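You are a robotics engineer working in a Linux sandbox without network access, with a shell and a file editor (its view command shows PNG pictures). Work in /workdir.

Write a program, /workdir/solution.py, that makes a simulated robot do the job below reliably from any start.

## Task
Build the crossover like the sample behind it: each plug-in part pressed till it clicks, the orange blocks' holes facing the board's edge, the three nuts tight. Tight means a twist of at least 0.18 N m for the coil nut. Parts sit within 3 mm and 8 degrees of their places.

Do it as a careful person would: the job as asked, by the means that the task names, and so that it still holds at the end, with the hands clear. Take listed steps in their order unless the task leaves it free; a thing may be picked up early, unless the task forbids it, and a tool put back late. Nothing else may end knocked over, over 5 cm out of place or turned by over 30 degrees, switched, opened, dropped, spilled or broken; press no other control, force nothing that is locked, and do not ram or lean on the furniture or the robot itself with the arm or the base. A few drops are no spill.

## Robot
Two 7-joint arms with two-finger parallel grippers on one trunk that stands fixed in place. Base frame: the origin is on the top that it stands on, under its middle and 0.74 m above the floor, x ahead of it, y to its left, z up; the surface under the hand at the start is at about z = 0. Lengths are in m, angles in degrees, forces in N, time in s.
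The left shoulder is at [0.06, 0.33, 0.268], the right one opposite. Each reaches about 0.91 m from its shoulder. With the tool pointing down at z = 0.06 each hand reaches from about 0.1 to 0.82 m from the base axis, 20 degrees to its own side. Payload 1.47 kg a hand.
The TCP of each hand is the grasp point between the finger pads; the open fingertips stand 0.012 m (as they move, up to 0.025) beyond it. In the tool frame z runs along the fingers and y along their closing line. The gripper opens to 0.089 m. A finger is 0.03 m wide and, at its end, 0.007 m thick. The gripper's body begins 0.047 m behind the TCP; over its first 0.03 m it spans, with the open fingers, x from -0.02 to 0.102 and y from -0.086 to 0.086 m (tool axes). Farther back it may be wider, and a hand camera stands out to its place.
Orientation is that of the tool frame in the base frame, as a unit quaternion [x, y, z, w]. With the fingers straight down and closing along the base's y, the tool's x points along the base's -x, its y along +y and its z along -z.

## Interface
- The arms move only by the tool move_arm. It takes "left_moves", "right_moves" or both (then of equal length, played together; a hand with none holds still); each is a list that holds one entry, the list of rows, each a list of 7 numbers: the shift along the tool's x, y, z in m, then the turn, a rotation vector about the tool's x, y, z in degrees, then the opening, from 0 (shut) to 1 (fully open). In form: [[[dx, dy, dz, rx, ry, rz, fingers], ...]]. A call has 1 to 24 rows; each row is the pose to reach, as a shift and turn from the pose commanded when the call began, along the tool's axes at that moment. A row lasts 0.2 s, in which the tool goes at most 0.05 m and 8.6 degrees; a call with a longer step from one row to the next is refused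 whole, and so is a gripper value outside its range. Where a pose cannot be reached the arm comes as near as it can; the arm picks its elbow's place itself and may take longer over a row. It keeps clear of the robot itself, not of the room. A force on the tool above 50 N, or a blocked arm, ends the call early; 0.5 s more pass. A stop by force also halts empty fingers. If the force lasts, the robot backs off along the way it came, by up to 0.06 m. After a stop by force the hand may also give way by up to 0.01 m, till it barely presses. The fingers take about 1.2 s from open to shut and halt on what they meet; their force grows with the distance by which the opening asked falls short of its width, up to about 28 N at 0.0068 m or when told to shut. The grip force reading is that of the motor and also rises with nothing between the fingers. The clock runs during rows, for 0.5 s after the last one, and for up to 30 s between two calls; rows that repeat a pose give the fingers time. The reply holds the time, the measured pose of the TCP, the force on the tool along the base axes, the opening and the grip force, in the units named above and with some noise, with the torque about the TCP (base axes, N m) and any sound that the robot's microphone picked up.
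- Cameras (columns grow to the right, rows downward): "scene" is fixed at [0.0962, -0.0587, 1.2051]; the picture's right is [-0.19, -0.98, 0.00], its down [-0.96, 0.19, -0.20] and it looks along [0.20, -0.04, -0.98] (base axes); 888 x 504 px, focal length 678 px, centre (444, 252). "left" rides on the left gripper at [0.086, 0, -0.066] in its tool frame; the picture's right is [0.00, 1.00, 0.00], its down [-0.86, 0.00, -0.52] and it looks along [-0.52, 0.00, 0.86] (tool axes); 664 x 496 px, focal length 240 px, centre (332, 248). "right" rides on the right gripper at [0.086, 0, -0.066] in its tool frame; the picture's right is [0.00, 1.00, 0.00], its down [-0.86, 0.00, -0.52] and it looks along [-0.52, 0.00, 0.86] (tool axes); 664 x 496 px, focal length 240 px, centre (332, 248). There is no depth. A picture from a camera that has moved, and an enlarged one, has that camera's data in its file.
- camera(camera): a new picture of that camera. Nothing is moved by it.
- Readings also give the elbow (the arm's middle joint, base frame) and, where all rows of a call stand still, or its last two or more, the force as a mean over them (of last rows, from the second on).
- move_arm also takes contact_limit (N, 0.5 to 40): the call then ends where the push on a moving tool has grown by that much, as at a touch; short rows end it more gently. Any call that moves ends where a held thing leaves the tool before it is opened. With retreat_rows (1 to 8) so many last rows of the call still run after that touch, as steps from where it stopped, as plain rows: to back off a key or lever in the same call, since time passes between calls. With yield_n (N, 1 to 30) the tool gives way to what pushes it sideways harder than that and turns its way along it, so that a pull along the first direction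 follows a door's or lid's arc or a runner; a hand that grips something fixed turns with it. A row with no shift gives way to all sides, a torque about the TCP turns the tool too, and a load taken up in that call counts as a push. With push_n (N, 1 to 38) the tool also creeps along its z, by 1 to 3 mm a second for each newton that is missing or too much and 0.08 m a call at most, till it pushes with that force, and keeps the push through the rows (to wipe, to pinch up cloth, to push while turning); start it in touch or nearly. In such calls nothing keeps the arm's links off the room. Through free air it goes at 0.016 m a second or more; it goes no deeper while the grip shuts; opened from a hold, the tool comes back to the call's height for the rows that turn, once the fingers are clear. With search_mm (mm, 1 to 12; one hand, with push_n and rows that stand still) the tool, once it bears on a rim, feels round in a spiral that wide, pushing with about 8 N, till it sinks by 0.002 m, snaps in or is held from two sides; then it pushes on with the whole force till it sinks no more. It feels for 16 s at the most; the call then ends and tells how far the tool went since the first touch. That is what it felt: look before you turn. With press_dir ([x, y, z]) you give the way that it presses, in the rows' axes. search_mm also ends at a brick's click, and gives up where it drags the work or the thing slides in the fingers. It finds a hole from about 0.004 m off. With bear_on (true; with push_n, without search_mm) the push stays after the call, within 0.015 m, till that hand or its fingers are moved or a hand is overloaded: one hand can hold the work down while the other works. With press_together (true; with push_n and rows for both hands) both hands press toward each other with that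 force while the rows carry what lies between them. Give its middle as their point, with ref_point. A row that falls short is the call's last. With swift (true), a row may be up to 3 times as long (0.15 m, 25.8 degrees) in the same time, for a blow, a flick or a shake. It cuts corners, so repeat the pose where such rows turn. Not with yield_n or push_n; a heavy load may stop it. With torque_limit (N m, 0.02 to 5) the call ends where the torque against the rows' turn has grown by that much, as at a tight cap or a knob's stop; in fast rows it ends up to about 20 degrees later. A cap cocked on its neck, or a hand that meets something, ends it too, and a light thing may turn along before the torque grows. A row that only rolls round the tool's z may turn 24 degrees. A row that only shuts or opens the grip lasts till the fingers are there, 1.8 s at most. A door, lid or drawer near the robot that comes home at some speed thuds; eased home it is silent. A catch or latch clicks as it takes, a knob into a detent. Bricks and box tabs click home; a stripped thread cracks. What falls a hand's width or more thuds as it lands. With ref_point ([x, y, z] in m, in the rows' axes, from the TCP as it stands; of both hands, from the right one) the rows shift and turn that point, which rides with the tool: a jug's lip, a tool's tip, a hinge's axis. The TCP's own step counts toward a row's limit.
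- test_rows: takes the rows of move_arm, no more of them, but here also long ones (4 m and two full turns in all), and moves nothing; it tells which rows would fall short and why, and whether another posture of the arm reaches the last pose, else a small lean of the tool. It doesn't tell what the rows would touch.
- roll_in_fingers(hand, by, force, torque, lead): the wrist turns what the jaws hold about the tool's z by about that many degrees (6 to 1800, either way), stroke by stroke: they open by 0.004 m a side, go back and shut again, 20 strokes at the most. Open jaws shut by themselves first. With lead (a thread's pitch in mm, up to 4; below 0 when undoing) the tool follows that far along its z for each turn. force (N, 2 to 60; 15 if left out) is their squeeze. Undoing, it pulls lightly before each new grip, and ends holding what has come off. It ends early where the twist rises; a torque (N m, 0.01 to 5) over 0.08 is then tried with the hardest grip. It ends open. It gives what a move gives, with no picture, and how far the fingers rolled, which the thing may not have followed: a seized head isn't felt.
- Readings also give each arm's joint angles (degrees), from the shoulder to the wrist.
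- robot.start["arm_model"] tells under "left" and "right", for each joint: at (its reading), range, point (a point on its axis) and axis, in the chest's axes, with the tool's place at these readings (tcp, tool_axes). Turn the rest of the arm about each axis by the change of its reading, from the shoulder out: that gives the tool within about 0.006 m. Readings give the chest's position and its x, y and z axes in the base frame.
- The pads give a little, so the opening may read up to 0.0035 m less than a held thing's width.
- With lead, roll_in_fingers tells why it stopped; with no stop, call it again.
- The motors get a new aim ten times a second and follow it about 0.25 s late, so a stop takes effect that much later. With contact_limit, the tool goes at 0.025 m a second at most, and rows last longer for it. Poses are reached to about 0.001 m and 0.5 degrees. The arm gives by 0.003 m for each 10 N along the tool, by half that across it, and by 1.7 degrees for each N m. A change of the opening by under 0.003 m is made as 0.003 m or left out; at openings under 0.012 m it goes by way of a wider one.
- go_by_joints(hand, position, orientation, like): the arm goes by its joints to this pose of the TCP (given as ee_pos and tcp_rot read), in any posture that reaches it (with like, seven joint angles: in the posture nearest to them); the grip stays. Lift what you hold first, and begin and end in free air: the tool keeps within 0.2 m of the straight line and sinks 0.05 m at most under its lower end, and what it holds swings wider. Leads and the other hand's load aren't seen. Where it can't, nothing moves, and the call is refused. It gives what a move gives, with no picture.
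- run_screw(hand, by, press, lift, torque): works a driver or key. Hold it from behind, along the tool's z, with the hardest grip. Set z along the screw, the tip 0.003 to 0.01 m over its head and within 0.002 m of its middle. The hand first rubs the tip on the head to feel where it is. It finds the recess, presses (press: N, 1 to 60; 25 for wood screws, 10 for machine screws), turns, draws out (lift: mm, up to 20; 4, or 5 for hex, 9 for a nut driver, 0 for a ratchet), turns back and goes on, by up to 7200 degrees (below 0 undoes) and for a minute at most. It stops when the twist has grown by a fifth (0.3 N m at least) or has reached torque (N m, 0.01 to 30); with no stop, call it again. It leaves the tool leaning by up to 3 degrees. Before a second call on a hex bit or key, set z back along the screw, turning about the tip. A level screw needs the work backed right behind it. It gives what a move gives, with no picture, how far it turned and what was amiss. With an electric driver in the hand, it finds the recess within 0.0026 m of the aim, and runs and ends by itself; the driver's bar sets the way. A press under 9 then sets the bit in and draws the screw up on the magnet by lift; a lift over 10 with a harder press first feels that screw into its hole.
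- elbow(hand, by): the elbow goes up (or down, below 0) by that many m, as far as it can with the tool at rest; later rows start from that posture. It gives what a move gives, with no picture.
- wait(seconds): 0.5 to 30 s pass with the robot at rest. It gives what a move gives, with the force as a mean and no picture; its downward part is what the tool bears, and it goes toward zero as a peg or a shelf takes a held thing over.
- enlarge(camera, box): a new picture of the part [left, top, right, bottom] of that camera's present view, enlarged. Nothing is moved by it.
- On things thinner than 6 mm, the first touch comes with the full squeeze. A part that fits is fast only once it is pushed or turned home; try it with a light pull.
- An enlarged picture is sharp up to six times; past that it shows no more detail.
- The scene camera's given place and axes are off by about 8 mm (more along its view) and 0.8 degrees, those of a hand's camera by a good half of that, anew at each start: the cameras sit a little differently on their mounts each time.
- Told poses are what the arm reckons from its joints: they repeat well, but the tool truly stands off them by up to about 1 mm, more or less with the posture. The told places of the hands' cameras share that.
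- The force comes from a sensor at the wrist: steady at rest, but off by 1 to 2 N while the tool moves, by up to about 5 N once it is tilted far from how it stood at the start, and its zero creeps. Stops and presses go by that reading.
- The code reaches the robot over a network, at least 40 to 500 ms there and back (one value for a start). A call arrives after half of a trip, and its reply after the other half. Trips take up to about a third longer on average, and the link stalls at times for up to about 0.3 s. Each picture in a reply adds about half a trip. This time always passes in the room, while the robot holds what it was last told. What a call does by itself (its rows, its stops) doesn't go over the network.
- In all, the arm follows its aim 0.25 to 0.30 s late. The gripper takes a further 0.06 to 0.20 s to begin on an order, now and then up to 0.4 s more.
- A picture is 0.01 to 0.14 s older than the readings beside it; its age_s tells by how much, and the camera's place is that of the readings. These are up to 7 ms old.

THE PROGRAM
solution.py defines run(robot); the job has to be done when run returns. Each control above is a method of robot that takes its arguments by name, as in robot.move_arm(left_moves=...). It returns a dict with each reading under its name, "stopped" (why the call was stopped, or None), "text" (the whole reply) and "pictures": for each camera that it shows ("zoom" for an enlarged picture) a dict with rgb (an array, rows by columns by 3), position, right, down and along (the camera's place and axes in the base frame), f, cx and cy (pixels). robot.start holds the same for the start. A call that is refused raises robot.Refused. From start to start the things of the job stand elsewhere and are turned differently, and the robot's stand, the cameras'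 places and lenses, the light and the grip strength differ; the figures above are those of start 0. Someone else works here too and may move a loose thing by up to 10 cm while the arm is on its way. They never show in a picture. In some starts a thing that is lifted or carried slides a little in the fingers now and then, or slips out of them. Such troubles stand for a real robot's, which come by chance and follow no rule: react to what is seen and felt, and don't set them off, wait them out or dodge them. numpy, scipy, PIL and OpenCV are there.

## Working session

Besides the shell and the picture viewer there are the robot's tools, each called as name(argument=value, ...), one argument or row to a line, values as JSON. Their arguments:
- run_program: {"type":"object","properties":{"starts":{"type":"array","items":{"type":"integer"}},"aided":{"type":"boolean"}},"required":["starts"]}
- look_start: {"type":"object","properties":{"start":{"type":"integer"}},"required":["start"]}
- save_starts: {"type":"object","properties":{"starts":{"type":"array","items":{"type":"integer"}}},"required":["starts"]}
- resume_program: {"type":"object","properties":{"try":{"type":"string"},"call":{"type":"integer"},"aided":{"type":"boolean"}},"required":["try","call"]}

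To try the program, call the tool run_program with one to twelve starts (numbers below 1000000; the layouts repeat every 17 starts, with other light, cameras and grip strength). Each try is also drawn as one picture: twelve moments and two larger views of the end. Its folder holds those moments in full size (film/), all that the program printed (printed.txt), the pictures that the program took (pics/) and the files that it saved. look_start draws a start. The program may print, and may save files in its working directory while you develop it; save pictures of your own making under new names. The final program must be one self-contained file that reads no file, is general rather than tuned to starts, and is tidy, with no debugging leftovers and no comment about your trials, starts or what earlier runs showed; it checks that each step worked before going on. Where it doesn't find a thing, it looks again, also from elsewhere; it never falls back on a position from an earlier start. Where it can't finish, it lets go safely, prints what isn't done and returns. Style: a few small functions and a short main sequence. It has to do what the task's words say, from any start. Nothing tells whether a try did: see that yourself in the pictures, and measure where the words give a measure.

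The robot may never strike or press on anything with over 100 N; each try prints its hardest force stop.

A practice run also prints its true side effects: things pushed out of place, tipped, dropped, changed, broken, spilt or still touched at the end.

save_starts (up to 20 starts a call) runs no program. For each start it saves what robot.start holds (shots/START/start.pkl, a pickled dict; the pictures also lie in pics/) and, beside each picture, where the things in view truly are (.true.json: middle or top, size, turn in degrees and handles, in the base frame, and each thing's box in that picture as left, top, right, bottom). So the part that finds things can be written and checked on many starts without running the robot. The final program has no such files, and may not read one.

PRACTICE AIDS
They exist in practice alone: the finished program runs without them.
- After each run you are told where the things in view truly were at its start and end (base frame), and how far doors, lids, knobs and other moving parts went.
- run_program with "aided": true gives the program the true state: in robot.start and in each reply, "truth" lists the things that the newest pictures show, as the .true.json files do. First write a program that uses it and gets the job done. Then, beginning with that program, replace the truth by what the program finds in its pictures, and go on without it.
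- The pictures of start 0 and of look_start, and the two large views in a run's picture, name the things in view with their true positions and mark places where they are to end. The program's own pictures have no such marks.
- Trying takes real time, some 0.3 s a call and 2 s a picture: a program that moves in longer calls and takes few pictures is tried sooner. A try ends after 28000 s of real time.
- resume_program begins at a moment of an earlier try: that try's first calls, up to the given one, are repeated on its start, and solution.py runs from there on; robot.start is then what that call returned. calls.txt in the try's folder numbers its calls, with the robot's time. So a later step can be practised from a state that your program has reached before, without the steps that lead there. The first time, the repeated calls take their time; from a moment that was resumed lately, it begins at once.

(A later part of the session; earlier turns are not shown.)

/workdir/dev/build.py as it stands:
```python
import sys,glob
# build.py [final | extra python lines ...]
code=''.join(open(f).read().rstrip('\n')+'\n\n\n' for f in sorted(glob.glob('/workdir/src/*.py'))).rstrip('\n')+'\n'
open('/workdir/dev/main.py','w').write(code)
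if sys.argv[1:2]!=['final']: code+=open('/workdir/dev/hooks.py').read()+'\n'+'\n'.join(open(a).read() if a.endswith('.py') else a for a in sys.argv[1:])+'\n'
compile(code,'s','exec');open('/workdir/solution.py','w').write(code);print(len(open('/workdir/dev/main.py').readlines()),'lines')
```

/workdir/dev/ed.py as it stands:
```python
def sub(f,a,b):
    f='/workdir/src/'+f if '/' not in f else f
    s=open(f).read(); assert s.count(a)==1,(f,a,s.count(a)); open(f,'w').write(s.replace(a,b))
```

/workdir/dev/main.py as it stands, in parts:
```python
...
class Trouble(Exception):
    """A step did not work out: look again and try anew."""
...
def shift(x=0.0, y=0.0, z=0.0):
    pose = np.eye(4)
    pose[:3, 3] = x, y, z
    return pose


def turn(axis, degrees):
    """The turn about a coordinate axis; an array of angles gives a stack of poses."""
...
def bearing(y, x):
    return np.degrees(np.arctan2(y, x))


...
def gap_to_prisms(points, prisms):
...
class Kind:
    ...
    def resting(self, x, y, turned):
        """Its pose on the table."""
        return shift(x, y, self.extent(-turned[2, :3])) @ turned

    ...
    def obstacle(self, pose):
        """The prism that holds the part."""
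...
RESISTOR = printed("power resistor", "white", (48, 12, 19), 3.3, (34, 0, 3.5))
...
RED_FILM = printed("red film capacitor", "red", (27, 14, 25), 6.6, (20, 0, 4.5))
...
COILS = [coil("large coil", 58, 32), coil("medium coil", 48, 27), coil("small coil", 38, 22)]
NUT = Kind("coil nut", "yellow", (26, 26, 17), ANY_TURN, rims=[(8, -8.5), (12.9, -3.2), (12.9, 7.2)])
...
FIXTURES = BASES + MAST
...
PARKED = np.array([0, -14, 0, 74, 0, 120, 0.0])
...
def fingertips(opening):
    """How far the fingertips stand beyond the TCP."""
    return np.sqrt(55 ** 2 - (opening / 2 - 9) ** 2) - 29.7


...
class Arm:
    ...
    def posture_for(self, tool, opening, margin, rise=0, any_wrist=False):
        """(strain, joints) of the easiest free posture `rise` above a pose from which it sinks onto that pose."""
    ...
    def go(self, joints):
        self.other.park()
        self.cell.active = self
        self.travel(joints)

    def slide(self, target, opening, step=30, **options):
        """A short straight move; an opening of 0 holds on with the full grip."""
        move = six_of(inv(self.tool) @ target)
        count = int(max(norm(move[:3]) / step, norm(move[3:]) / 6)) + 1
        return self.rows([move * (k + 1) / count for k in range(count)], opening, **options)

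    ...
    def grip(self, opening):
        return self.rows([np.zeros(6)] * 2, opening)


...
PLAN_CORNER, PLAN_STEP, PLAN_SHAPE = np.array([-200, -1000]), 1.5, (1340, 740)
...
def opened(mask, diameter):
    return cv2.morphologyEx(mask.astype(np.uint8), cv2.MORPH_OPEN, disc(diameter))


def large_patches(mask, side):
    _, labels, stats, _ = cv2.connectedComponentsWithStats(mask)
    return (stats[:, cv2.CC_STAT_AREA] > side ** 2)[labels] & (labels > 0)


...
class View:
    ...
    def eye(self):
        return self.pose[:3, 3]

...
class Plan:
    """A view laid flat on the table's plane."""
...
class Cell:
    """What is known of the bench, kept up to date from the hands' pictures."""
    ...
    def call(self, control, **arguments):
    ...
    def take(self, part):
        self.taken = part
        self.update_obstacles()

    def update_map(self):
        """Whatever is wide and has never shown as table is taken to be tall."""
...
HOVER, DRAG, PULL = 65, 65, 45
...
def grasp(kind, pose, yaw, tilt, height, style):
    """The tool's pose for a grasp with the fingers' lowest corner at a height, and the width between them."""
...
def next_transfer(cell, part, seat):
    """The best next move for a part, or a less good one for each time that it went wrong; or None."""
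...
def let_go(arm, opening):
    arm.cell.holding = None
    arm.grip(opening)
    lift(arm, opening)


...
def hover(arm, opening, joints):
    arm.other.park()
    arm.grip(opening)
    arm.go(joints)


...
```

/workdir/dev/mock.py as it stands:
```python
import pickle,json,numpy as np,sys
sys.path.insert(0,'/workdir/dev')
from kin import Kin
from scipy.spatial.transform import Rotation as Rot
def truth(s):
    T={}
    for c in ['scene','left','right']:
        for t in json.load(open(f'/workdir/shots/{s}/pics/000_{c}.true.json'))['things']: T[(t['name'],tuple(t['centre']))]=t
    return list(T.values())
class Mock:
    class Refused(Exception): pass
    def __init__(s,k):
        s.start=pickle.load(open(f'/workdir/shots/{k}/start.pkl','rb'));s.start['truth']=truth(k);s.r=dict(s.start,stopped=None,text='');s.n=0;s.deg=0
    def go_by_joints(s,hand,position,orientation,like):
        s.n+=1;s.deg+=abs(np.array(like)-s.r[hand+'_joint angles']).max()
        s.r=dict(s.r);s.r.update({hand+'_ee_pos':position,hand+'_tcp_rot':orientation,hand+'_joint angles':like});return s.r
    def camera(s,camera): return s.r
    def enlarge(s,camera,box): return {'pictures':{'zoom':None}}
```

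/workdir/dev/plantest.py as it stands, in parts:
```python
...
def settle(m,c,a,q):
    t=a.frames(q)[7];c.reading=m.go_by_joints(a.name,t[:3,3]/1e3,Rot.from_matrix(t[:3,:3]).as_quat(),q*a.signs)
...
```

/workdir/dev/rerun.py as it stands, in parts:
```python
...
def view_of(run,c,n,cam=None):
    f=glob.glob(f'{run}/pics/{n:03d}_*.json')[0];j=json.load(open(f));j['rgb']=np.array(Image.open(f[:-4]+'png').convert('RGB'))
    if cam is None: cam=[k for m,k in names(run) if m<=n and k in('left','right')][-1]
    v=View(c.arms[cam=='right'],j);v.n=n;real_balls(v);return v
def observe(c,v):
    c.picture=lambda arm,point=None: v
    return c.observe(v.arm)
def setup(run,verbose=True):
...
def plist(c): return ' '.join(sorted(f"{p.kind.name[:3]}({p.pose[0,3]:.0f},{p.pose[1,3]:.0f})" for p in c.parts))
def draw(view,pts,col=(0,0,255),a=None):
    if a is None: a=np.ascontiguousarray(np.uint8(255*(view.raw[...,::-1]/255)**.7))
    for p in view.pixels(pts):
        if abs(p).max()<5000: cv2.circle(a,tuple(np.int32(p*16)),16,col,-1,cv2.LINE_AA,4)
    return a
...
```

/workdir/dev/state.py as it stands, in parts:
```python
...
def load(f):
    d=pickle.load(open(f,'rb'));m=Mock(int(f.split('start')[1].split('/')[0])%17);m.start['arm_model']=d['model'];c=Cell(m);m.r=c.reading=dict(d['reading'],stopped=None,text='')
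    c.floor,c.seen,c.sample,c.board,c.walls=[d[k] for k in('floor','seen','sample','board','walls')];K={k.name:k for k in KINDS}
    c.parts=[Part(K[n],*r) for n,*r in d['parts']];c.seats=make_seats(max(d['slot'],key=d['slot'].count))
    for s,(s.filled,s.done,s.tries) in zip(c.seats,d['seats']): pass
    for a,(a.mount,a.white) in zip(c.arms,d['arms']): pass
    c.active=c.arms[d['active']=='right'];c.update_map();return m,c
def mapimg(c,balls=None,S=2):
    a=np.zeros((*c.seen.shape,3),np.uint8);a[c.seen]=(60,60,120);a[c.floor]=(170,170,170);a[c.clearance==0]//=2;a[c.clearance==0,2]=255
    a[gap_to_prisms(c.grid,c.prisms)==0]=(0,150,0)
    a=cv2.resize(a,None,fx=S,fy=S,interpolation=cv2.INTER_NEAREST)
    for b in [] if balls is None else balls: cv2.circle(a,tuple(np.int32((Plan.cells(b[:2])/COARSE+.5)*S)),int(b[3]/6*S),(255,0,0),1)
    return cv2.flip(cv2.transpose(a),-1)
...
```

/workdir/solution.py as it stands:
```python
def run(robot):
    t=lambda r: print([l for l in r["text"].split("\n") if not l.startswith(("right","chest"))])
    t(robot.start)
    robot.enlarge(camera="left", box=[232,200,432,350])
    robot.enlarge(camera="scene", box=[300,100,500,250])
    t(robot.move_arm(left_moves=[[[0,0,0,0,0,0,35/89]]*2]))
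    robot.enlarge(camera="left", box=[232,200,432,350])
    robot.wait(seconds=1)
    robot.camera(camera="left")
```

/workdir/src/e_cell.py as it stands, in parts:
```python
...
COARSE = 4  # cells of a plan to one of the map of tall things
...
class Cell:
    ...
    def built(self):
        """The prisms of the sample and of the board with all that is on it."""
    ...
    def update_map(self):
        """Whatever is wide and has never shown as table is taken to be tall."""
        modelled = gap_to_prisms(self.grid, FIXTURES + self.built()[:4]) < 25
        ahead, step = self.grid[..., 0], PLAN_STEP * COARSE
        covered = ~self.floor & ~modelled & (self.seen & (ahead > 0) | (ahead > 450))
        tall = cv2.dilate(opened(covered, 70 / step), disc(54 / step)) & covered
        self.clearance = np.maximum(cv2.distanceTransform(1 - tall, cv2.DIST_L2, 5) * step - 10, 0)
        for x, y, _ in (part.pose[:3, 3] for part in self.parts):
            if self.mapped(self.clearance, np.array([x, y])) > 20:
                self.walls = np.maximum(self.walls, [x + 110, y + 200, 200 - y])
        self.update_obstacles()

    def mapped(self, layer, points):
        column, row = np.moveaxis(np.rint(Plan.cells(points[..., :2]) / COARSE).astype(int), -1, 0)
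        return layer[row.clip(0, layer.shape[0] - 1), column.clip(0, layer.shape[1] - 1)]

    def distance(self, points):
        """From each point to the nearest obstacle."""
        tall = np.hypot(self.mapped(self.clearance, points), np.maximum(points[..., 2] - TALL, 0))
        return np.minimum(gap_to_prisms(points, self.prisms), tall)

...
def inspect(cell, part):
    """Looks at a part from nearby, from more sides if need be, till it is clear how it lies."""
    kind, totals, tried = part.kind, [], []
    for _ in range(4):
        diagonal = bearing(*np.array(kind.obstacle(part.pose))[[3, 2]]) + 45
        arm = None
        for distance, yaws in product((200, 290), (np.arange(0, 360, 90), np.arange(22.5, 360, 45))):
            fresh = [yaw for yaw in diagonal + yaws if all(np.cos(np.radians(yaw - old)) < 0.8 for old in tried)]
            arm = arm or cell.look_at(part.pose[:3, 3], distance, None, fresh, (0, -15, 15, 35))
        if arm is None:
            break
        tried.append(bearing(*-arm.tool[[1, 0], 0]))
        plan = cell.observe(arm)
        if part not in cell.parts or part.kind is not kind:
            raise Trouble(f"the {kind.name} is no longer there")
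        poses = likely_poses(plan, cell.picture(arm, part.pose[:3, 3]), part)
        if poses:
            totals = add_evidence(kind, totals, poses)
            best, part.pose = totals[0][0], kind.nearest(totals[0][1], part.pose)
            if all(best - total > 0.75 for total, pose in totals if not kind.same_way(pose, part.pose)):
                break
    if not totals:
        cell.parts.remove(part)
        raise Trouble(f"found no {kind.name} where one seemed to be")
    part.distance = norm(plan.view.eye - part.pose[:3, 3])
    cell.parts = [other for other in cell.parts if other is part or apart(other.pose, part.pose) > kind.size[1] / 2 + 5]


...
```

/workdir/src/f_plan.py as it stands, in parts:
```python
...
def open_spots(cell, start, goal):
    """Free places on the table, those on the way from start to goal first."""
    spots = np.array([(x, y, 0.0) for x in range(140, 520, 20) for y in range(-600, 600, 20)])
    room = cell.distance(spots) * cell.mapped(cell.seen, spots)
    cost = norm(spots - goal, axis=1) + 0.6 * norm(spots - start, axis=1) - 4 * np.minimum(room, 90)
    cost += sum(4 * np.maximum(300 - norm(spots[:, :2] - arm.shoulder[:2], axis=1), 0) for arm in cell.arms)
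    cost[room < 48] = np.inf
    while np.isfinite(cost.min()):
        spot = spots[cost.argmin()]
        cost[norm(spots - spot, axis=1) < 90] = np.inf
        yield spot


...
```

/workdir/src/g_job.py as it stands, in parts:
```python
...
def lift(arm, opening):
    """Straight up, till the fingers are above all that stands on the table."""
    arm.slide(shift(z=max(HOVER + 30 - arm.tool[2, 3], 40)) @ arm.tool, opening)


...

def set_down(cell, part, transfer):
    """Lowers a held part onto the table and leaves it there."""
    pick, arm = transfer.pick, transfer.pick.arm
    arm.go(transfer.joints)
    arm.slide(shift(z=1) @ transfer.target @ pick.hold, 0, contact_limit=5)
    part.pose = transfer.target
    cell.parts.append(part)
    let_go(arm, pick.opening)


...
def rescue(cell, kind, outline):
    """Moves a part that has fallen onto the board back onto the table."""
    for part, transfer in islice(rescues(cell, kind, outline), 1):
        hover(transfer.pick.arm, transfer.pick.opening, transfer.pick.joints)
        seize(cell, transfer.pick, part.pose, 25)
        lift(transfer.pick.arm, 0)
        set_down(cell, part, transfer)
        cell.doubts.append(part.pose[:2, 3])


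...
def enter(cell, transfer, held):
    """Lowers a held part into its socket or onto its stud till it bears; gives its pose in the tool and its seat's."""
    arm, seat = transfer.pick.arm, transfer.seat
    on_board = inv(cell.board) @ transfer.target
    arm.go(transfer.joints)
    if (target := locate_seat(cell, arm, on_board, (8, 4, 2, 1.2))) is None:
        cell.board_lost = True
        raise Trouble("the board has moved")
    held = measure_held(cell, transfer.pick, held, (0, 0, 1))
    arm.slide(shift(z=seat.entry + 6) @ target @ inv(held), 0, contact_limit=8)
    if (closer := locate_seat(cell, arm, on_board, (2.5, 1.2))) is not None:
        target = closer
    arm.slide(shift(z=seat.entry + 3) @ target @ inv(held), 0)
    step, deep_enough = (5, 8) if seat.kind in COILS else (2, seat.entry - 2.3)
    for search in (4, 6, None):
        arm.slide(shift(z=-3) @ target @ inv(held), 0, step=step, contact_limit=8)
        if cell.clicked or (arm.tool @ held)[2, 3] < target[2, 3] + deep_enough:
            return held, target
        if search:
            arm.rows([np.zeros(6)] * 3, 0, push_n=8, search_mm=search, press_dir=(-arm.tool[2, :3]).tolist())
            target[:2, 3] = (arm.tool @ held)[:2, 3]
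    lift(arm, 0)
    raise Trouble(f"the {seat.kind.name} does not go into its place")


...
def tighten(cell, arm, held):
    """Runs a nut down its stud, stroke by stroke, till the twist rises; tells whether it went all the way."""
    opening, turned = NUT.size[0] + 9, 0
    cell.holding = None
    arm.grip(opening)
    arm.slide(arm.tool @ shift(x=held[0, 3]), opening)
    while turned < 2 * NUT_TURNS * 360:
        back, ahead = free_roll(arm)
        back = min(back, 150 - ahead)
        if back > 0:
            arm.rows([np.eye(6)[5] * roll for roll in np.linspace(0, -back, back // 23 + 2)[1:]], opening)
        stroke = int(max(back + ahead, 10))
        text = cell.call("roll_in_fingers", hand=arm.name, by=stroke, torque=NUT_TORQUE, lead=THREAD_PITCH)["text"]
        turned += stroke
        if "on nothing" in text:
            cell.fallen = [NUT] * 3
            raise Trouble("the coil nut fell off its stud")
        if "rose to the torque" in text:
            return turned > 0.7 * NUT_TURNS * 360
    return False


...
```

View /workdir/view/a.png

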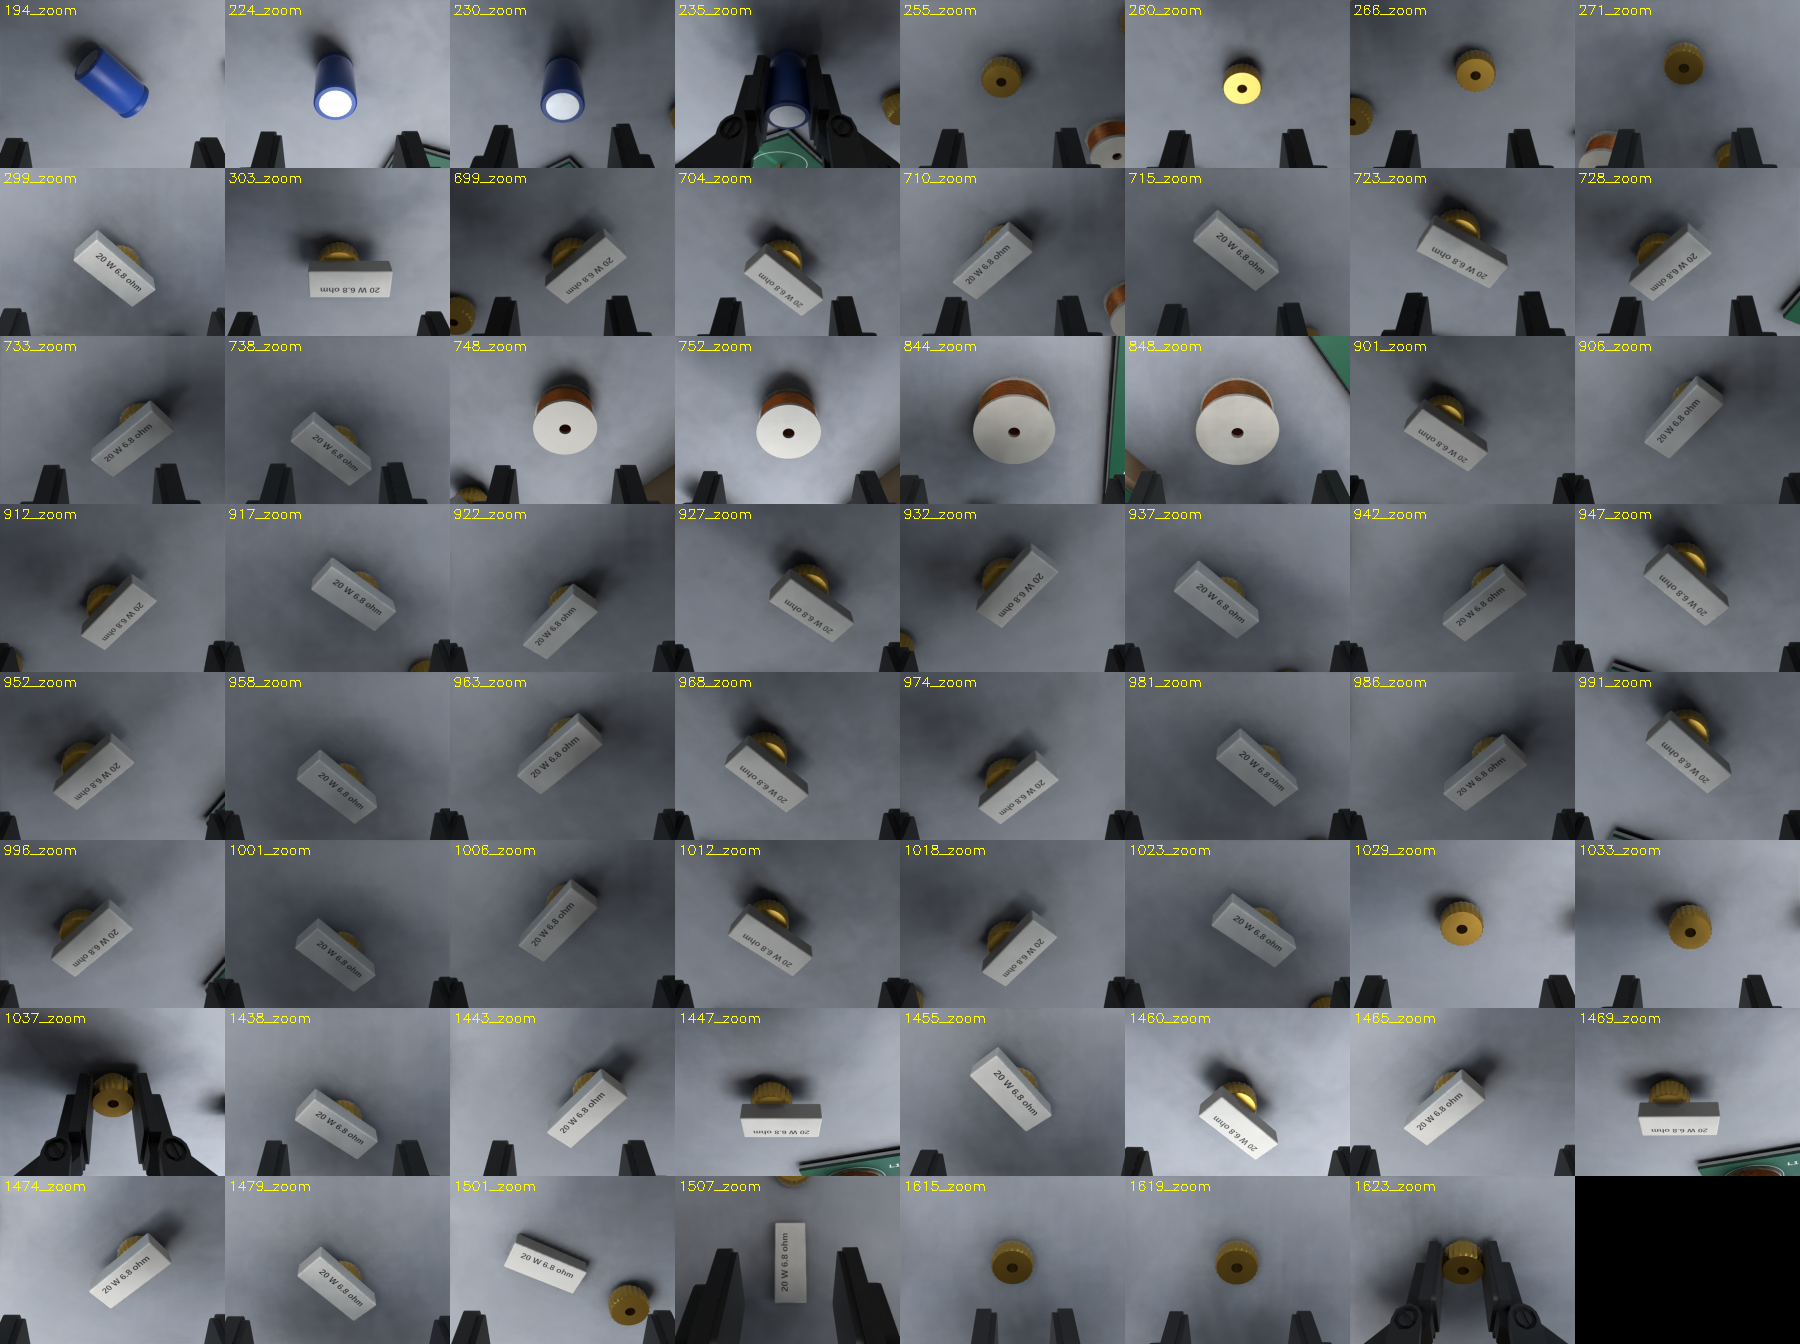

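```bash
cd /workdir/dev; cat > /tmp/e.py <<'E'
import sys;sys.path.insert(0,'/workdir/dev')
from ed import sub
sub('g_job.py','''def set_down(cell, part, transfer):
    """Lowers a held part onto the table and leaves it there."""
    pick, arm = transfer.pick, transfer.pick.arm
    arm.go(transfer.joints)
    arm.slide(shift(z=1) @ transfer.target @ pick.hold, 0, contact_limit=5)
''','''def set_down(cell, part, transfer, leeway=np.inf):
    """Lowers a held part onto the table and leaves it there, unless it bears too high up."""
    pick, arm = transfer.pick, transfer.pick.arm
    tool = shift(z=1) @ transfer.target @ pick.hold
    arm.go(transfer.joints)
    arm.slide(tool, 0, contact_limit=5)
    if arm.tool[2, 3] > tool[2, 3] + leeway:
        cell.doubts.append(transfer.target[:2, 3])
        lift(arm, 0)
        raise Trouble(f"something lies where the {pick.kind.name} was to be set down")
''')
sub('g_job.py','''            lift(transfer.pick.arm, 0)
            set_down(cell, part, transfer)
        part.tries = 0''','''            lift(transfer.pick.arm, 0)
            set_down(cell, part, transfer, 9)
        part.tries = 0''')
sub('g_job.py','''        if cell.clicked or (arm.tool @ held)[2, 3] < target[2, 3] + deep_enough:
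            return held, target
''','''        if cell.clicked or (arm.tool @ held)[2, 3] < target[2, 3] + deep_enough - doubt:
            return held, target
''')
sub('g_job.py','''    for search in (4, 6, None):
''','''    for search, doubt in ((4, 1.5 * (seat.kind is NUT)), (6, 0), (None, 0)):
''')
sub('g_job.py','if "on nothing" in text:','if "nothing" in text:')
sub('e_cell.py','''        modelled = gap_to_prisms(self.grid, FIXTURES + self.built()[:4]) < 25
''','''        modelled = gap_to_prisms(self.grid, FIXTURES + self.built()[:4]) < 25
        for part in self.parts:
            modelled |= gap_to_prisms(self.grid, [part.kind.obstacle(part.pose)]) < 8
''')
sub('e_cell.py','''    kind, totals, tried = part.kind, [], []
''','''    kind, totals, tried, part.distance = part.kind, [], [], np.inf
''')
sub('f_plan.py','''    room = cell.distance(spots) * cell.mapped(cell.seen, spots)
''','''    bare = cv2.distanceTransform(np.uint8(cell.floor), cv2.DIST_L2, 5) * PLAN_STEP * COARSE
    room = np.minimum(cell.distance(spots), cell.mapped(bare, spots) + 10)
''')
E
python /tmp/e.py; cd ..; python dev/build.py final; grep -h "roll_in" runs/0*/log.txt | grep -o "\['.*" | sed 's/[0-9.-]\+/N/g' | sort | uniq -c | sort -rn | head -20
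```

```text
1654 lines
   2112 ['fingers rolled: N', 'strokes: N']
    147 ['fingers rolled: N', 'strokes: N', 'stopped: the twist at the wrist rose to the torque asked for']
     43 ['stops so far: N, the hardest at N N', 'fingers rolled: N', 'strokes: N']
     42 ['stops so far: N', 'fingers rolled: N', 'strokes: N']
      3 ['stops so far: N, the hardest at N N', 'fingers rolled: N', 'strokes: N', 'stopped: the twist at the wrist rose to the torque asked for']
      3 ['stops so far: N', 'fingers rolled: N', 'strokes: N', 'stopped: the twist at the wrist rose to the torque asked for']
```

```bash
cd /workdir; cat dev/plantest.py; cat dev/exp_wall.py | head -50; sed -n 250,290p runs/046_start510/calls.txt | awk '{printf "%s %s %s | ", $1,$2,$4} END{print ""}'; ls runs/046_start510/pics | grep png | sort -V | awk -F_ '$1<=333' | wc -l; awk '$4=="camera"||$4=="enlarge"{n++; if(n>=60&&n<=80) printf "%d:%s:%s ", n,$1,$4}' runs/046_start510/calls.txt;  ls runs/046_start510/pics | grep png | sort -V | awk -F_ '$1>0' | sed -n 60,80p | tr '\n' ' '
```

```text
import sys,time;sys.path.insert(0,'/workdir/dev')
from mock import *
exec(open('/workdir/dev/main.py').read());np.set_printoptions(precision=0,suppress=True,linewidth=200)
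def world(k):
    m=Mock(k);c=Cell(m)
    for a in c.arms:
        t=a.frames(PARKED)[7];m.go_by_joints(a.name,t[:3,3]/1e3,Rot.from_matrix(t[:3,:3]).as_quat(),PARKED*a.signs)
    c.reading=m.r;c.active=c.arms[1]
    for t in truth(k):
        p=np.array(t['centre'])*1e3;s=np.array(t['size'])*1e3
        if 'board' in t['name']: c.board=shift(*p[:2],BOARD_TOP)@turn('z',t['yaw']);continue
        kind=min(KINDS,key=lambda K:norm(np.sort(K.size)-np.sort(s)))
        if 'sample' in t['name']: continue
        c.parts.append(Part(kind,kind.resting(*p[:2],turn('z',t['yaw'])@turn('x',t['tilt']))))
    x=max(c.board[0,3]+190,430);near=[p.pose[0,3]+30 for p in c.parts if abs(p.pose[1,3]-c.board[1,3])<180];x=max([x]+near)
    c.sample=shift(x+25,c.board[1,3])@turn('z',-90);c.seats=make_seats(LINK_SLOTS[0])
    c.seen[:]=True;c.floor[:]=(c.grid[...,0]<560)|(abs(c.grid[...,1]-c.board[1,3])<600);c.floor&=(c.grid[...,0]>-100)&(c.grid[...,0]<760)
    c.update_map();return m,c
def settle(m,c,a,q):
    t=a.frames(q)[7];c.reading=m.go_by_joints(a.name,t[:3,3]/1e3,Rot.from_matrix(t[:3,:3]).as_quat(),q*a.signs)
if __name__=='__main__':
  for k in map(int,sys.argv[1:] or range(17)):
    m,c=world(k);out=[];T=0;n=0;fl=0;tmax=0
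    for seat in sorted(c.seats,key=lambda s:2 if s.kind is NUT else s.kind in COILS):
        ps=[p for p in c.parts if p.kind is seat.kind]
        if not ps: ps=[Part(seat.kind,seat.kind.resting(*next(open_spots(c,np.zeros(3),np.array([400,-300,0])))[:2],np.eye(4)))];c.parts+=ps
        p=ps[0];c.taken=p;c.update_obstacles();p0=p.pose[:2,3].copy()
        try:
            for i in range(8):
                t=time.time();tr=next_transfer(c,p,seat);tmax=max(tmax,time.time()-t);T+=time.time()-t;n+=1;fl+=tr is not None and int(twist(tr.pick.joints)>60)+int(twist(tr.joints)>60)
                if tr is None:
                    t=time.time();d=next(drags(c,p),None);out.append(('DRAG',seat.kind.name[:9],p.pose[:2,3].copy(),'%.1fs'%(time.time()-t),d and (d[0].name,d[3])))
                    if d is None: raise Trouble()
                    p.pose=shift(*0.45*d[3])@p.pose;continue
                p.pose=tr.target;c.active=tr.pick.arm
                if tr.seat: break
            else: out.append(('LOOP',seat.kind.name,p0))
        except Trouble as e: out.append((seat.kind.name[:10],p0,i,'seat',(c.board@seat.pose)[:2,3]))
        c.parts.remove(p);c.taken=None;seat.filled=True;c.update_obstacles()
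    print(k,'n',n,'flipped',fl,'t %.0f max %.1f'%(T,tmax),*out,flush=True)
import os as _os
_start=int(_os.getcwd().split('start')[-1].split('_')[0])
_as=assemble
_kinds=[NUT,CAN,BLOCK,NUT,RESISTOR,LINK,CAN,COILS[2],YELLOW_FILM,NUT,RED_FILM,CAN]
_K=_kinds[_start%12]; _rng=np.random.default_rng(_start)
def _shove(cell,part):
    S=cell.sample; inward=S[:3,1]
    for along in _rng.permutation(np.arange(-120,121,30)):
        spot=(S@[along,-85,0,1])[:3]
        if cell.distance(spot)<45 or min(cell.distance(spot-40*inward),cell.distance(spot+25*inward))<28: continue
        lying=_K is NUT
        for pick in islice(picks(cell,_K,part.pose,(60,) if lying else (0,20,-20),2,'middle'),4):
            tool=part.pose@pick.hold; yaw=bearing(-tool[0,1],tool[1,1])
            turned=turn('y',-90*lying)@turn('z',-yaw)@shift(*-part.pose[:3,3])@part.pose
            for spin in _rng.permutation(np.arange(0,360,45)):
                target=_K.resting(*spot[:2],turn('z',bearing(inward[1],inward[0])+spin)@turned)
                free=pick.arm.posture_for(shift(z=2)@target@pick.hold,pick.opening,2.5,HOVER)
                if not free: continue
                t,_=grasp(_K,target,bearing(inward[1],inward[0]),-20,1.5,'middle'); t=shift(*-(_K.size.max()/2+22)*inward)@t@shift(z=fingertips(_)-fingertips(8))
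                ps=[(a,a.posture_for(t,8,1.5,HOVER)) for a in cell.arms]; ps=[p for p in ps if p[1]]
                if not ps: continue
                pick_up(cell,part,pick); lift(pick.arm,0); set_down(cell,part,Transfer(pick,target,free[1]))
                a,f=min(ps,key=lambda p:p[1][0]); hover(a,0,f[1]); a.slide(t,0,contact_limit=6); a.slide(shift(*(_K.size.max()/2+85)*inward)@t,0,step=5,contact_limit=3)
                a.slide(shift(*-20*inward)@a.tool,0); lift(a,0); cell.parts.remove(part); cell.take(None)
                log('SHOVED',_K.name,a.tool[:3,3]); cell.doubts.append(spot[:2]); return True
def assemble(cell):
    keep=[s for s in cell.seats if s.kind is _K][:1]
    if _K is NUT: keep[0].needs=None
    ks=sorted((p for p in cell.parts if p.kind is _K and cell.mapped(cell.clearance,p.pose[:2,3])>20),key=lambda p:(p.distance>400,apart(p.pose,cell.board@shift(y=100))))
    others=[p.pose.copy() for p in ks[1:] if apart(p.pose,ks[0].pose)>30]
    inspect(cell,ks[0]); cell.take(ks[0])
    if not _shove(cell,ks[0]): log('NO SHOVE'); return
    _oup=Cell.update_parts
    def _up(self,plan):
        _oup(self,plan); self.parts=[p for p in self.parts if p.kind is not _K or all(apart(p.pose,o)>20 for o in others)]
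    Cell.update_parts=_up; cell.parts=[p for p in cell.parts if p.kind is not _K]
    cell.seats=keep
    class _Done(Exception): pass
    def _fit(c,p,t): log('WOULD FIT'); let_go(t.pick.arm,t.pick.opening); t.seat.filled=t.seat.done=True
    globals()['fit']=_fit
    keep[0].tries=0
    _as(cell)
250 375.7 go_by_joints | 251 378.6 go_by_joints | 252 379.6 wait | 253 379.7 camera | 254 381.2 wait | 255 381.2 enlarge | 256 384.9 go_by_joints | 257 386.6 go_by_joints | 258 387.8 go_by_joints | 259 388.9 go_by_joints | 260 389.7 go_by_joints | 261 391.6 go_by_joints | 262 392.5 move_arm | 263 394.7 go_by_joints | 264 396.8 go_by_joints | 265 397.8 wait | 266 397.9 enlarge | 267 401.2 move_arm | 268 402.7 move_arm | 269 404.3 move_arm | 270 405.5 move_arm | 271 408.8 go_by_joints | 272 410.5 go_by_joints | 273 412.2 go_by_joints | 274 413.8 go_by_joints | 275 414.9 wait | 276 414.9 camera | 277 416.4 wait | 278 416.4 enlarge | 279 420.0 move_arm | 280 421.7 go_by_joints | 281 422.8 wait | 282 422.8 enlarge | 283 426.1 move_arm | 284 427.6 move_arm | 285 429.0 move_arm | 286 430.7 go_by_joints | 287 433.9 move_arm | 288 435.3 move_arm | 289 436.6 move_arm | 290 438.4 go_by_joints | 
66
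60:278:enlarge 61:282:enlarge 62:292:camera 63:294:enlarge 64:301:enlarge 65:317:camera 66:319:enlarge 67:324:enlarge 68:328:enlarge 69:336:camera 70:338:enlarge 71:341:camera 72:353:camera 73:355:enlarge 74:358:camera 75:360:enlarge 76:363:camera 77:365:enlarge 78:369:enlarge 79:381:camera 80:383:enlarge 316_zoom.png 320_zoom.png 331_right.png 333_zoom.png 340_zoom.png 357_right.png 359_zoom.png 365_zoom.png 369_zoom.png 377_left.png 379_zoom.png 383_left.png 395_right.png 397_zoom.png 400_right.png 403_zoom.png 406_right.png 408_zoom.png 412_zoom.png 426_right.png 428_zoom.png 
```

```bash
cd /workdir; cat > dev/exp_base.py <<'E'
def run(robot):
    st=pickle_start=_pickle.load(open('/workdir/shots/0/start.pkl','rb'))
    for k in ('arm_model','pictures'):
        if not robot.start.get(k): robot.start[k]=st[k]
    cell=Cell(robot);cell.floor[:]=True;cell.seen[:]=True;cell.update_map();cell.active=a=cell.arms[0]
    r=cell.call('camera',camera='left')
    T=[t for t in r['truth'] if 'resistor' in t['name']];print(T,[x.tool[:3,3] for x in cell.arms])
    t=min(T,key=lambda t:norm(np.array(t['centre'][:2])-[.09,-.366]))
    pose=RESISTOR.resting(*np.array(t['centre'][:2])*1e3,turn('z',t['yaw'])@turn('x',90))
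    out=pose[:3,0]*np.sign(pose[:2,0]@(pose[:2,3]-[60,-330]));yaw=bearing(out[1],out[0])
    for tilt,h in((45,1.5),(60,1.5),(45,9)):
        far=shift(*60*out)@pose
        tool,w=grasp(RESISTOR,far,yaw,tilt,h,'middle');f=a.posture_for(tool,w+10,1.5,HOVER);print(tilt,f is not None and w)
        if not f: continue
        hover(a,w+10,f[1]);a.slide(tool,w+10,contact_limit=6)
        r=a.slide(shift(*-58*out)@tool,w+10,step=3,contact_limit=3)
        tip=(a.tool@shift(z=fingertips(w+10)))[:3,3];print('tip',tip,norm(tip[:2]-[60,-330]),r['stopped'],r['text'][-300:])
        cell.call('camera',camera='left');a.grip(0);print(a.opening)
        if a.opening>10:
            a.slide(shift(*45*out+[0,0,1])@a.tool,0,step=5);print(a.opening);let_go(a,w+10);cell.call('camera',camera='left');break
        a.grip(w+10);a.slide(tool,w+10,step=5);lift(a,w+10)
E
python dev/build.py dev/exp_base.py; python dev/plantest.py 0 3 12 14
```

```text
1654 lines
0 n 31 flipped 0 t 13 max 0.8 ('DRAG', 'terminal ', array([ 107., -243.]), '3.0s', ('left', array([-56.,  32.,   0.]))) ('DRAG', 'terminal ', array([  82., -228.]), '0.0s', ('right', array([46., 46.,  0.])))
3 n 26 flipped 0 t 12 max 2.0
12 n 34 flipped 0 t 14 max 1.0 ('DRAG', 'red film ', array([  62., -248.]), '0.2s', ('right', array([46., 46.,  0.]))) ('DRAG', 'red film ', array([  83., -227.]), '0.0s', ('right', array([46., 46.,  0.])))
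14 n 28 flipped 0 t 9 max 0.7 ('DRAG', 'power res', array([  77., -259.]), '0.2s', ('right', array([17., 63.,  0.]))) ('DRAG', 'power res', array([  85., -231.]), '0.0s', ('right', array([17., 63.,  0.])))
```

resume_program(
  try="046_start510",
  call=270,
  aided=true,
)

```text
start 510: the program ran to its end; ended at 406 s after 1 calls; force stops 0; side effects: none; picture: runs/049_start510/film.png
truly, at the start (base frame, m): crossover board middle [0.253, -0.121, 0.026], turned -89.0 degrees; large coil middle [0.107, -0.129, 0.016], turned -177.0 degrees; medium coil middle [0.178, 0.098, 0.014], turned 33.0 degrees; small coil middle [0.165, 0.265, 0.011], turned 178.0 degrees; coil nut middle [0.372, 0.061, 0.009], turned -75.0 degrees; coil nut middle [0.272, 0.158, 0.009], turned -109.0 degrees; coil nut middle [0.401, 0.27, 0.009], turned -167.0 degrees; round capacitor middle [0.053, -0.438, 0.013], turned -17.0 degrees; round capacitor middle [0.339, -0.521, 0.013], turned 37.0 degrees; film capacitor middle [0.371, -0.349, 0.009], turned 159.0 degrees; film capacitor middle [0.423, -0.497, 0.007], turned -168.0 degrees; power resistor middle [0.153, -0.379, 0.006], turned -31.0 degrees; power resistor middle [0.429, 0.182, 0.006], turned -16.0 degrees; terminal block middle [0.107, -0.243, 0.011], turned -88.0 degrees; terminal block middle [0.278, -0.323, 0.011], turned -101.0 degrees; terminal block middle [0.295, -0.366, 0.008], turned -167.0 degrees
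truly, at the end (base frame, m): crossover board middle [0.253, -0.121, 0.026], turned -89.0 degrees; large coil middle [0.107, -0.129, 0.016], turned -177.0 degrees; medium coil middle [0.178, 0.098, 0.014], turned 33.0 degrees; small coil middle [0.165, 0.265, 0.011], turned 178.0 degrees; coil nut middle [0.372, 0.061, 0.009], turned -75.0 degrees; coil nut middle [0.272, 0.158, 0.009], turned -109.0 degrees; coil nut middle [0.401, 0.27, 0.009], turned -167.0 degrees; round capacitor middle [0.053, -0.438, 0.013], turned -17.0 degrees; film capacitor middle [0.241, -0.11, 0.025], turned 91.0 degrees; film capacitor middle [0.423, -0.497, 0.007], turned -168.0 degrees; power resistor middle [0.09, -0.366, 0.006], turned -28.0 degrees; power resistor middle [0.429, 0.182, 0.006], turned -16.0 degrees; terminal block middle [0.107, -0.243, 0.011], turned -88.0 degrees; terminal block middle [0.182, -0.053, 0.021], turned -89.0 degrees; terminal block middle [0.183, -0.105, 0.021], turned -88.0 degrees
solution.py:891: RuntimeWarning: overflow encountered in multiply
  self.clearance = np.maximum(cv2.distanceTransform(1 - tall, cv2.DIST_L2, 5) * step - 10, 0)
[{'name': 'power resistor', 'centre': [0.09, -0.366, 0.006], 'size': [0.048, 0.012, 0.019], 'yaw': -28.0, 'tilt': 90, 'foot_top_z': [0.0, 0.012]}, {'name': 'power resistor', 'centre': [0.429, 0.182, 0.006], 'size': [0.048, 0.012, 0.019], 'yaw': -16.0, 'tilt': 90, 'foot_top_z': [0.0, 0.012]}] [array([374.3, 330.8, 556.6]), array([ 176.3, -392.2,   94.6])]
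45 False
60 False
45 False
```

```bash
cd /workdir; sed -i 's/cell.active=a=cell.arms\[0\]/cell.active=a=cell.arms[1];lift(a,35)/; s/camera=.left./camera="right"/g; s/for tilt,h in((45,1.5),(60,1.5),(45,9)):/for tilt,h in((60,1.5),(45,1.5),(72,1.5),(60,9)):/' dev/exp_base.py; python dev/build.py dev/exp_base.py
```

```text
1654 lines
```

resume_program(
  try="046_start510",
  call=270,
  aided=true,
)

```text
start 510: the program ran to its end; ended at 407 s after 2 calls; force stops 0; side effects: none; picture: runs/050_start510/film.png
truly, at the start (base frame, m): crossover board middle [0.253, -0.121, 0.026], turned -89.0 degrees; large coil middle [0.107, -0.129, 0.016], turned -177.0 degrees; medium coil middle [0.178, 0.098, 0.014], turned 33.0 degrees; small coil middle [0.165, 0.265, 0.011], turned 178.0 degrees; coil nut middle [0.372, 0.061, 0.009], turned -75.0 degrees; coil nut middle [0.272, 0.158, 0.009], turned -109.0 degrees; coil nut middle [0.401, 0.27, 0.009], turned -167.0 degrees; round capacitor middle [0.053, -0.438, 0.013], turned -17.0 degrees; round capacitor middle [0.339, -0.521, 0.013], turned 37.0 degrees; film capacitor middle [0.371, -0.349, 0.009], turned 159.0 degrees; film capacitor middle [0.423, -0.497, 0.007], turned -168.0 degrees; power resistor middle [0.153, -0.379, 0.006], turned -31.0 degrees; power resistor middle [0.429, 0.182, 0.006], turned -16.0 degrees; terminal block middle [0.107, -0.243, 0.011], turned -88.0 degrees; terminal block middle [0.278, -0.323, 0.011], turned -101.0 degrees; terminal block middle [0.295, -0.366, 0.008], turned -167.0 degrees
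truly, at the end (base frame, m): crossover board middle [0.253, -0.121, 0.026], turned -89.0 degrees; large coil middle [0.107, -0.129, 0.016], turned -177.0 degrees; medium coil middle [0.178, 0.098, 0.014], turned 33.0 degrees; small coil middle [0.165, 0.265, 0.011], turned 178.0 degrees; coil nut middle [0.372, 0.061, 0.009], turned -75.0 degrees; coil nut middle [0.272, 0.158, 0.009], turned -109.0 degrees; coil nut middle [0.401, 0.27, 0.009], turned -167.0 degrees; round capacitor middle [0.053, -0.438, 0.013], turned -17.0 degrees; round capacitor middle [0.339, -0.521, 0.013], turned 37.0 degrees; film capacitor middle [0.241, -0.11, 0.025], turned 91.0 degrees; film capacitor middle [0.423, -0.497, 0.007], turned -168.0 degrees; power resistor middle [0.09, -0.366, 0.006], turned -28.0 degrees; power resistor middle [0.429, 0.182, 0.006], turned -16.0 degrees; terminal block middle [0.107, -0.243, 0.011], turned -88.0 degrees; terminal block middle [0.182, -0.053, 0.021], turned -89.0 degrees; terminal block middle [0.183, -0.105, 0.021], turned -88.0 degrees
solution.py:891: RuntimeWarning: overflow encountered in multiply
  self.clearance = np.maximum(cv2.distanceTransform(1 - tall, cv2.DIST_L2, 5) * step - 10, 0)
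[{'name': 'power resistor', 'centre': [0.09, -0.366, 0.006], 'size': [0.048, 0.012, 0.019], 'yaw': -28.0, 'tilt': 90, 'foot_top_z': [0.0, 0.012]}, {'name': 'power resistor', 'centre': [0.429, 0.182, 0.006], 'size': [0.048, 0.012, 0.019], 'yaw': -16.0, 'tilt': 90, 'foot_top_z': [0.0, 0.012]}] [array([374.3, 330.8, 556.6]), array([ 176.4, -392.3,  134.6])]
60 False
45 False
72 False
60 False
```

```bash
cd /workdir; sed -i 's/far=shift(\*60\*out)/far=shift(*80*out)/; s/-58\*out/-72*out/; s/cell.floor\[:\]=True/cell.floor[:]=cell.grid[...,0]<760/' dev/exp_base.py; python dev/build.py dev/exp_base.py
```

```text
1654 lines
```

resume_program(
  try="046_start510",
  call=270,
  aided=true,
)

```text
start 510: the program ran to its end; ended at 462 s after 38 calls; force stops 0; side effects: none; picture: runs/051_start510/film.png
truly, at the start (base frame, m): crossover board middle [0.253, -0.121, 0.026], turned -89.0 degrees; large coil middle [0.107, -0.129, 0.016], turned -177.0 degrees; medium coil middle [0.178, 0.098, 0.014], turned 33.0 degrees; small coil middle [0.165, 0.265, 0.011], turned 178.0 degrees; coil nut middle [0.372, 0.061, 0.009], turned -75.0 degrees; coil nut middle [0.272, 0.158, 0.009], turned -109.0 degrees; coil nut middle [0.401, 0.27, 0.009], turned -167.0 degrees; round capacitor middle [0.053, -0.438, 0.013], turned -17.0 degrees; round capacitor middle [0.339, -0.521, 0.013], turned 37.0 degrees; film capacitor middle [0.371, -0.349, 0.009], turned 159.0 degrees; film capacitor middle [0.423, -0.497, 0.007], turned -168.0 degrees; power resistor middle [0.153, -0.379, 0.006], turned -31.0 degrees; power resistor middle [0.429, 0.182, 0.006], turned -16.0 degrees; terminal block middle [0.107, -0.243, 0.011], turned -88.0 degrees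; terminal block middle [0.278, -0.323, 0.011], turned -101.0 degrees; terminal block middle [0.295, -0.366, 0.008], turned -167.0 degrees
truly, at the end (base frame, m): crossover board middle [0.253, -0.121, 0.026], turned -89.0 degrees; large coil middle [0.107, -0.129, 0.016], turned -177.0 degrees; medium coil middle [0.178, 0.098, 0.014], turned 33.0 degrees; small coil middle [0.165, 0.265, 0.011], turned 178.0 degrees; coil nut middle [0.372, 0.061, 0.009], turned -75.0 degrees; coil nut middle [0.272, 0.158, 0.009], turned -109.0 degrees; coil nut middle [0.401, 0.27, 0.009], turned -167.0 degrees; round capacitor middle [0.053, -0.438, 0.013], turned -17.0 degrees; film capacitor middle [0.241, -0.11, 0.025], turned 91.0 degrees; power resistor middle [0.09, -0.366, 0.006], turned -28.0 degrees; power resistor middle [0.429, 0.182, 0.006], turned -16.0 degrees; terminal block middle [0.107, -0.243, 0.011], turned -88.0 degrees; terminal block middle [0.182, -0.053, 0.021], turned -89.0 degrees; terminal block middle [0.183, -0.105, 0.021], turned -88.0 degrees
[{'name': 'power resistor', 'centre': [0.09, -0.366, 0.006], 'size': [0.048, 0.012, 0.019], 'yaw': -28.0, 'tilt': 90, 'foot_top_z': [0.0, 0.012]}, {'name': 'power resistor', 'centre': [0.429, 0.182, 0.006], 'size': [0.048, 0.012, 0.019], 'yaw': -16.0, 'tilt': 90, 'foot_top_z': [0.0, 0.012]}] [array([374.3, 330.7, 556.6]), array([ 176.7, -392.3,  134.8])]
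60 19.000000000000004
tip [ 125.7 -384.8   15.8] 85.53264257186203 None out of reach, approached as far as the arm can: row 12 (row 12: the arm would meet the robot's body; short by 0.006 m and 0.0 degrees)
right joints allow a turn about the tool's z of: [20.0, 0.0]
chest position: [0.0002, -0.0001, 0.268]
chest axes: [[1.0, 0.0, 0.0], [0.0, 1.0, 0.0], [0.0, 0.0, 1.0]]
0.0
45 19.000000000000004
tip [ 125.2 -384.1   12.4] 84.73122075492165 None out of reach, approached as far as the arm can: row 12 (row 12: the arm would meet the robot's body; short by 0.004 m and 0.0 degrees)
right joints allow a turn about the tool's z of: [20.0, 0.0]
chest position: [0.0002, -0.0001, 0.268]
chest axes: [[1.0, 0.0, 0.0], [0.0, 1.0, 0.0], [0.0, 0.0, 1.0]]
0.0
72 False
60 19.000000000000004
tip [ 130.9 -388.3   23. ] 91.8318746313931 None d out of reach, approached as far as the arm can: row 9 (row 9: the arm would meet the robot's body; short by 0.004 m and 0.0 degrees)
right joints allow a turn about the tool's z of: [50.0, 0.0]
chest position: [0.0002, -0.0001, 0.268]
chest axes: [[1.0, 0.0, 0.0], [0.0, 1.0, 0.0], [0.0, 0.0, 1.0]]
0.0
```

```bash
cd /workdir; python dev/build.py final; cat > /tmp/t.py <<'E'
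import sys;sys.path.insert(0,'/workdir/dev')
from rerun import *
from plantest import settle
ims=[]
for s,upto in((516,1030),(505,420)):
    run=f'/workdir/runs/046_start{s}';c=setup(run,False)
    for a in c.arms: settle(c.robot,c,a,PARKED)
    for i,(n,k) in enumerate(c.N):
        if n<=c.upto or k=='zoom' or n>upto: continue
        v=view_of(run,c,n,k)
        if v.eye[2]>100: observe(c,v)
    print(plist(c),c.walls)
    for p in c.parts:
        if p.kind in(COILS[0],RED_FILM):
            c.take(p);t=next_transfer(c,p,next(x for x in c.seats if x.kind is p.kind));print(p.kind.name,p.pose[:3,3],t and (t.pick.arm.name,t.seat is not None,t.target[:2,3]))
    c.take(None);ims.append(mapimg(c,S=3)[60:500,150:950])
cv2.imwrite('view/a.png',np.hstack(ims))
E
time python /tmp/t.py
```

```text
1654 lines
coi(329,94) coi(349,270) lar(604,139) med(332,183) pow(357,-281) pow(372,-538) pow(572,404) sma(79,206) [715. 540. 741.]
large coil [604. 139.  16.] ('left', True, array([ 372., -129.]))
coi(305,299) coi(426,390) coi(465,227) lar(188,406) lev(364,-220) med(616,224) pow(377,-340) red(61,-247) red(69,-240) rou(193,-212) rou(279,-448) rou(416,97) sma(369,273) ter(269,-338) ter(320,-224) ter(440,-79) [726. 618. 648.]
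red film capacitor [  61. -247.    7.] None
large coil [188. 406.  16.] ('right', True, array([312., 127.]))
red film capacitor [  69. -240.   14.] None
real	1m58.827s
user	1m26.175s
sys	0m2.890s
```

View /workdir/view/a.png

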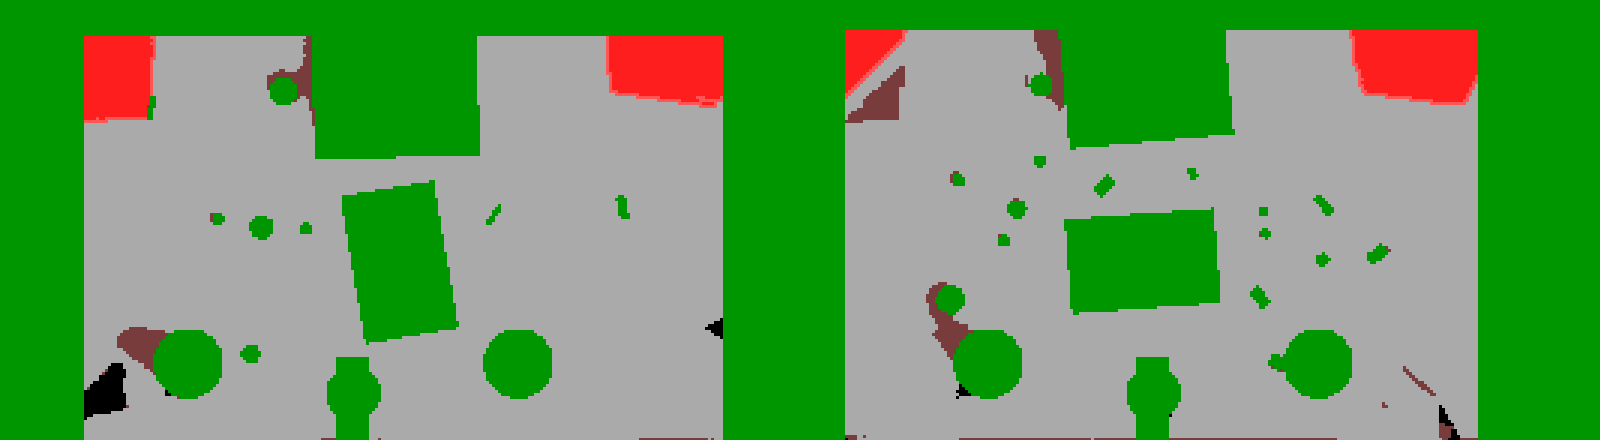

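```bash
cd /workdir; cat > /tmp/t.py <<'E'
import sys;sys.path.insert(0,'/workdir/dev')
from rerun import *
run=f'/workdir/runs/046_start505';c=setup(run,False)
print([ (t['name'],t['centre'],t['size']) for t in truth(505%17) if t['centre'][0]>.5])
ims=[]
for n,k in c.N:
    if k=='zoom' or n>420: continue
    v=view_of(run,c,n,k);p=Plan(v);f=large_patches(opened(p.table,5),80/PLAN_STEP)[::COARSE,::COARSE]
    sel=(c.grid[...,0]>600)&(c.grid[...,0]<720)&(c.grid[...,1]>530)&(c.grid[...,1]<620)
    if f[sel].sum()>5: print(n,f[sel].sum(),sel.sum(),v.eye);ims.append(draw(v,c.grid[sel&f]))
cv2.imwrite('view/a.png',np.hstack(ims[:3]))
E
time python /tmp/t.py
```

```text
[('medium coil', [0.615, 0.226, 0.014], [0.048, 0.048, 0.027])]
55 79 280 [357.2 164.4 374.3]
real	0m19.507s
user	0m20.964s
sys	0m0.476s
```

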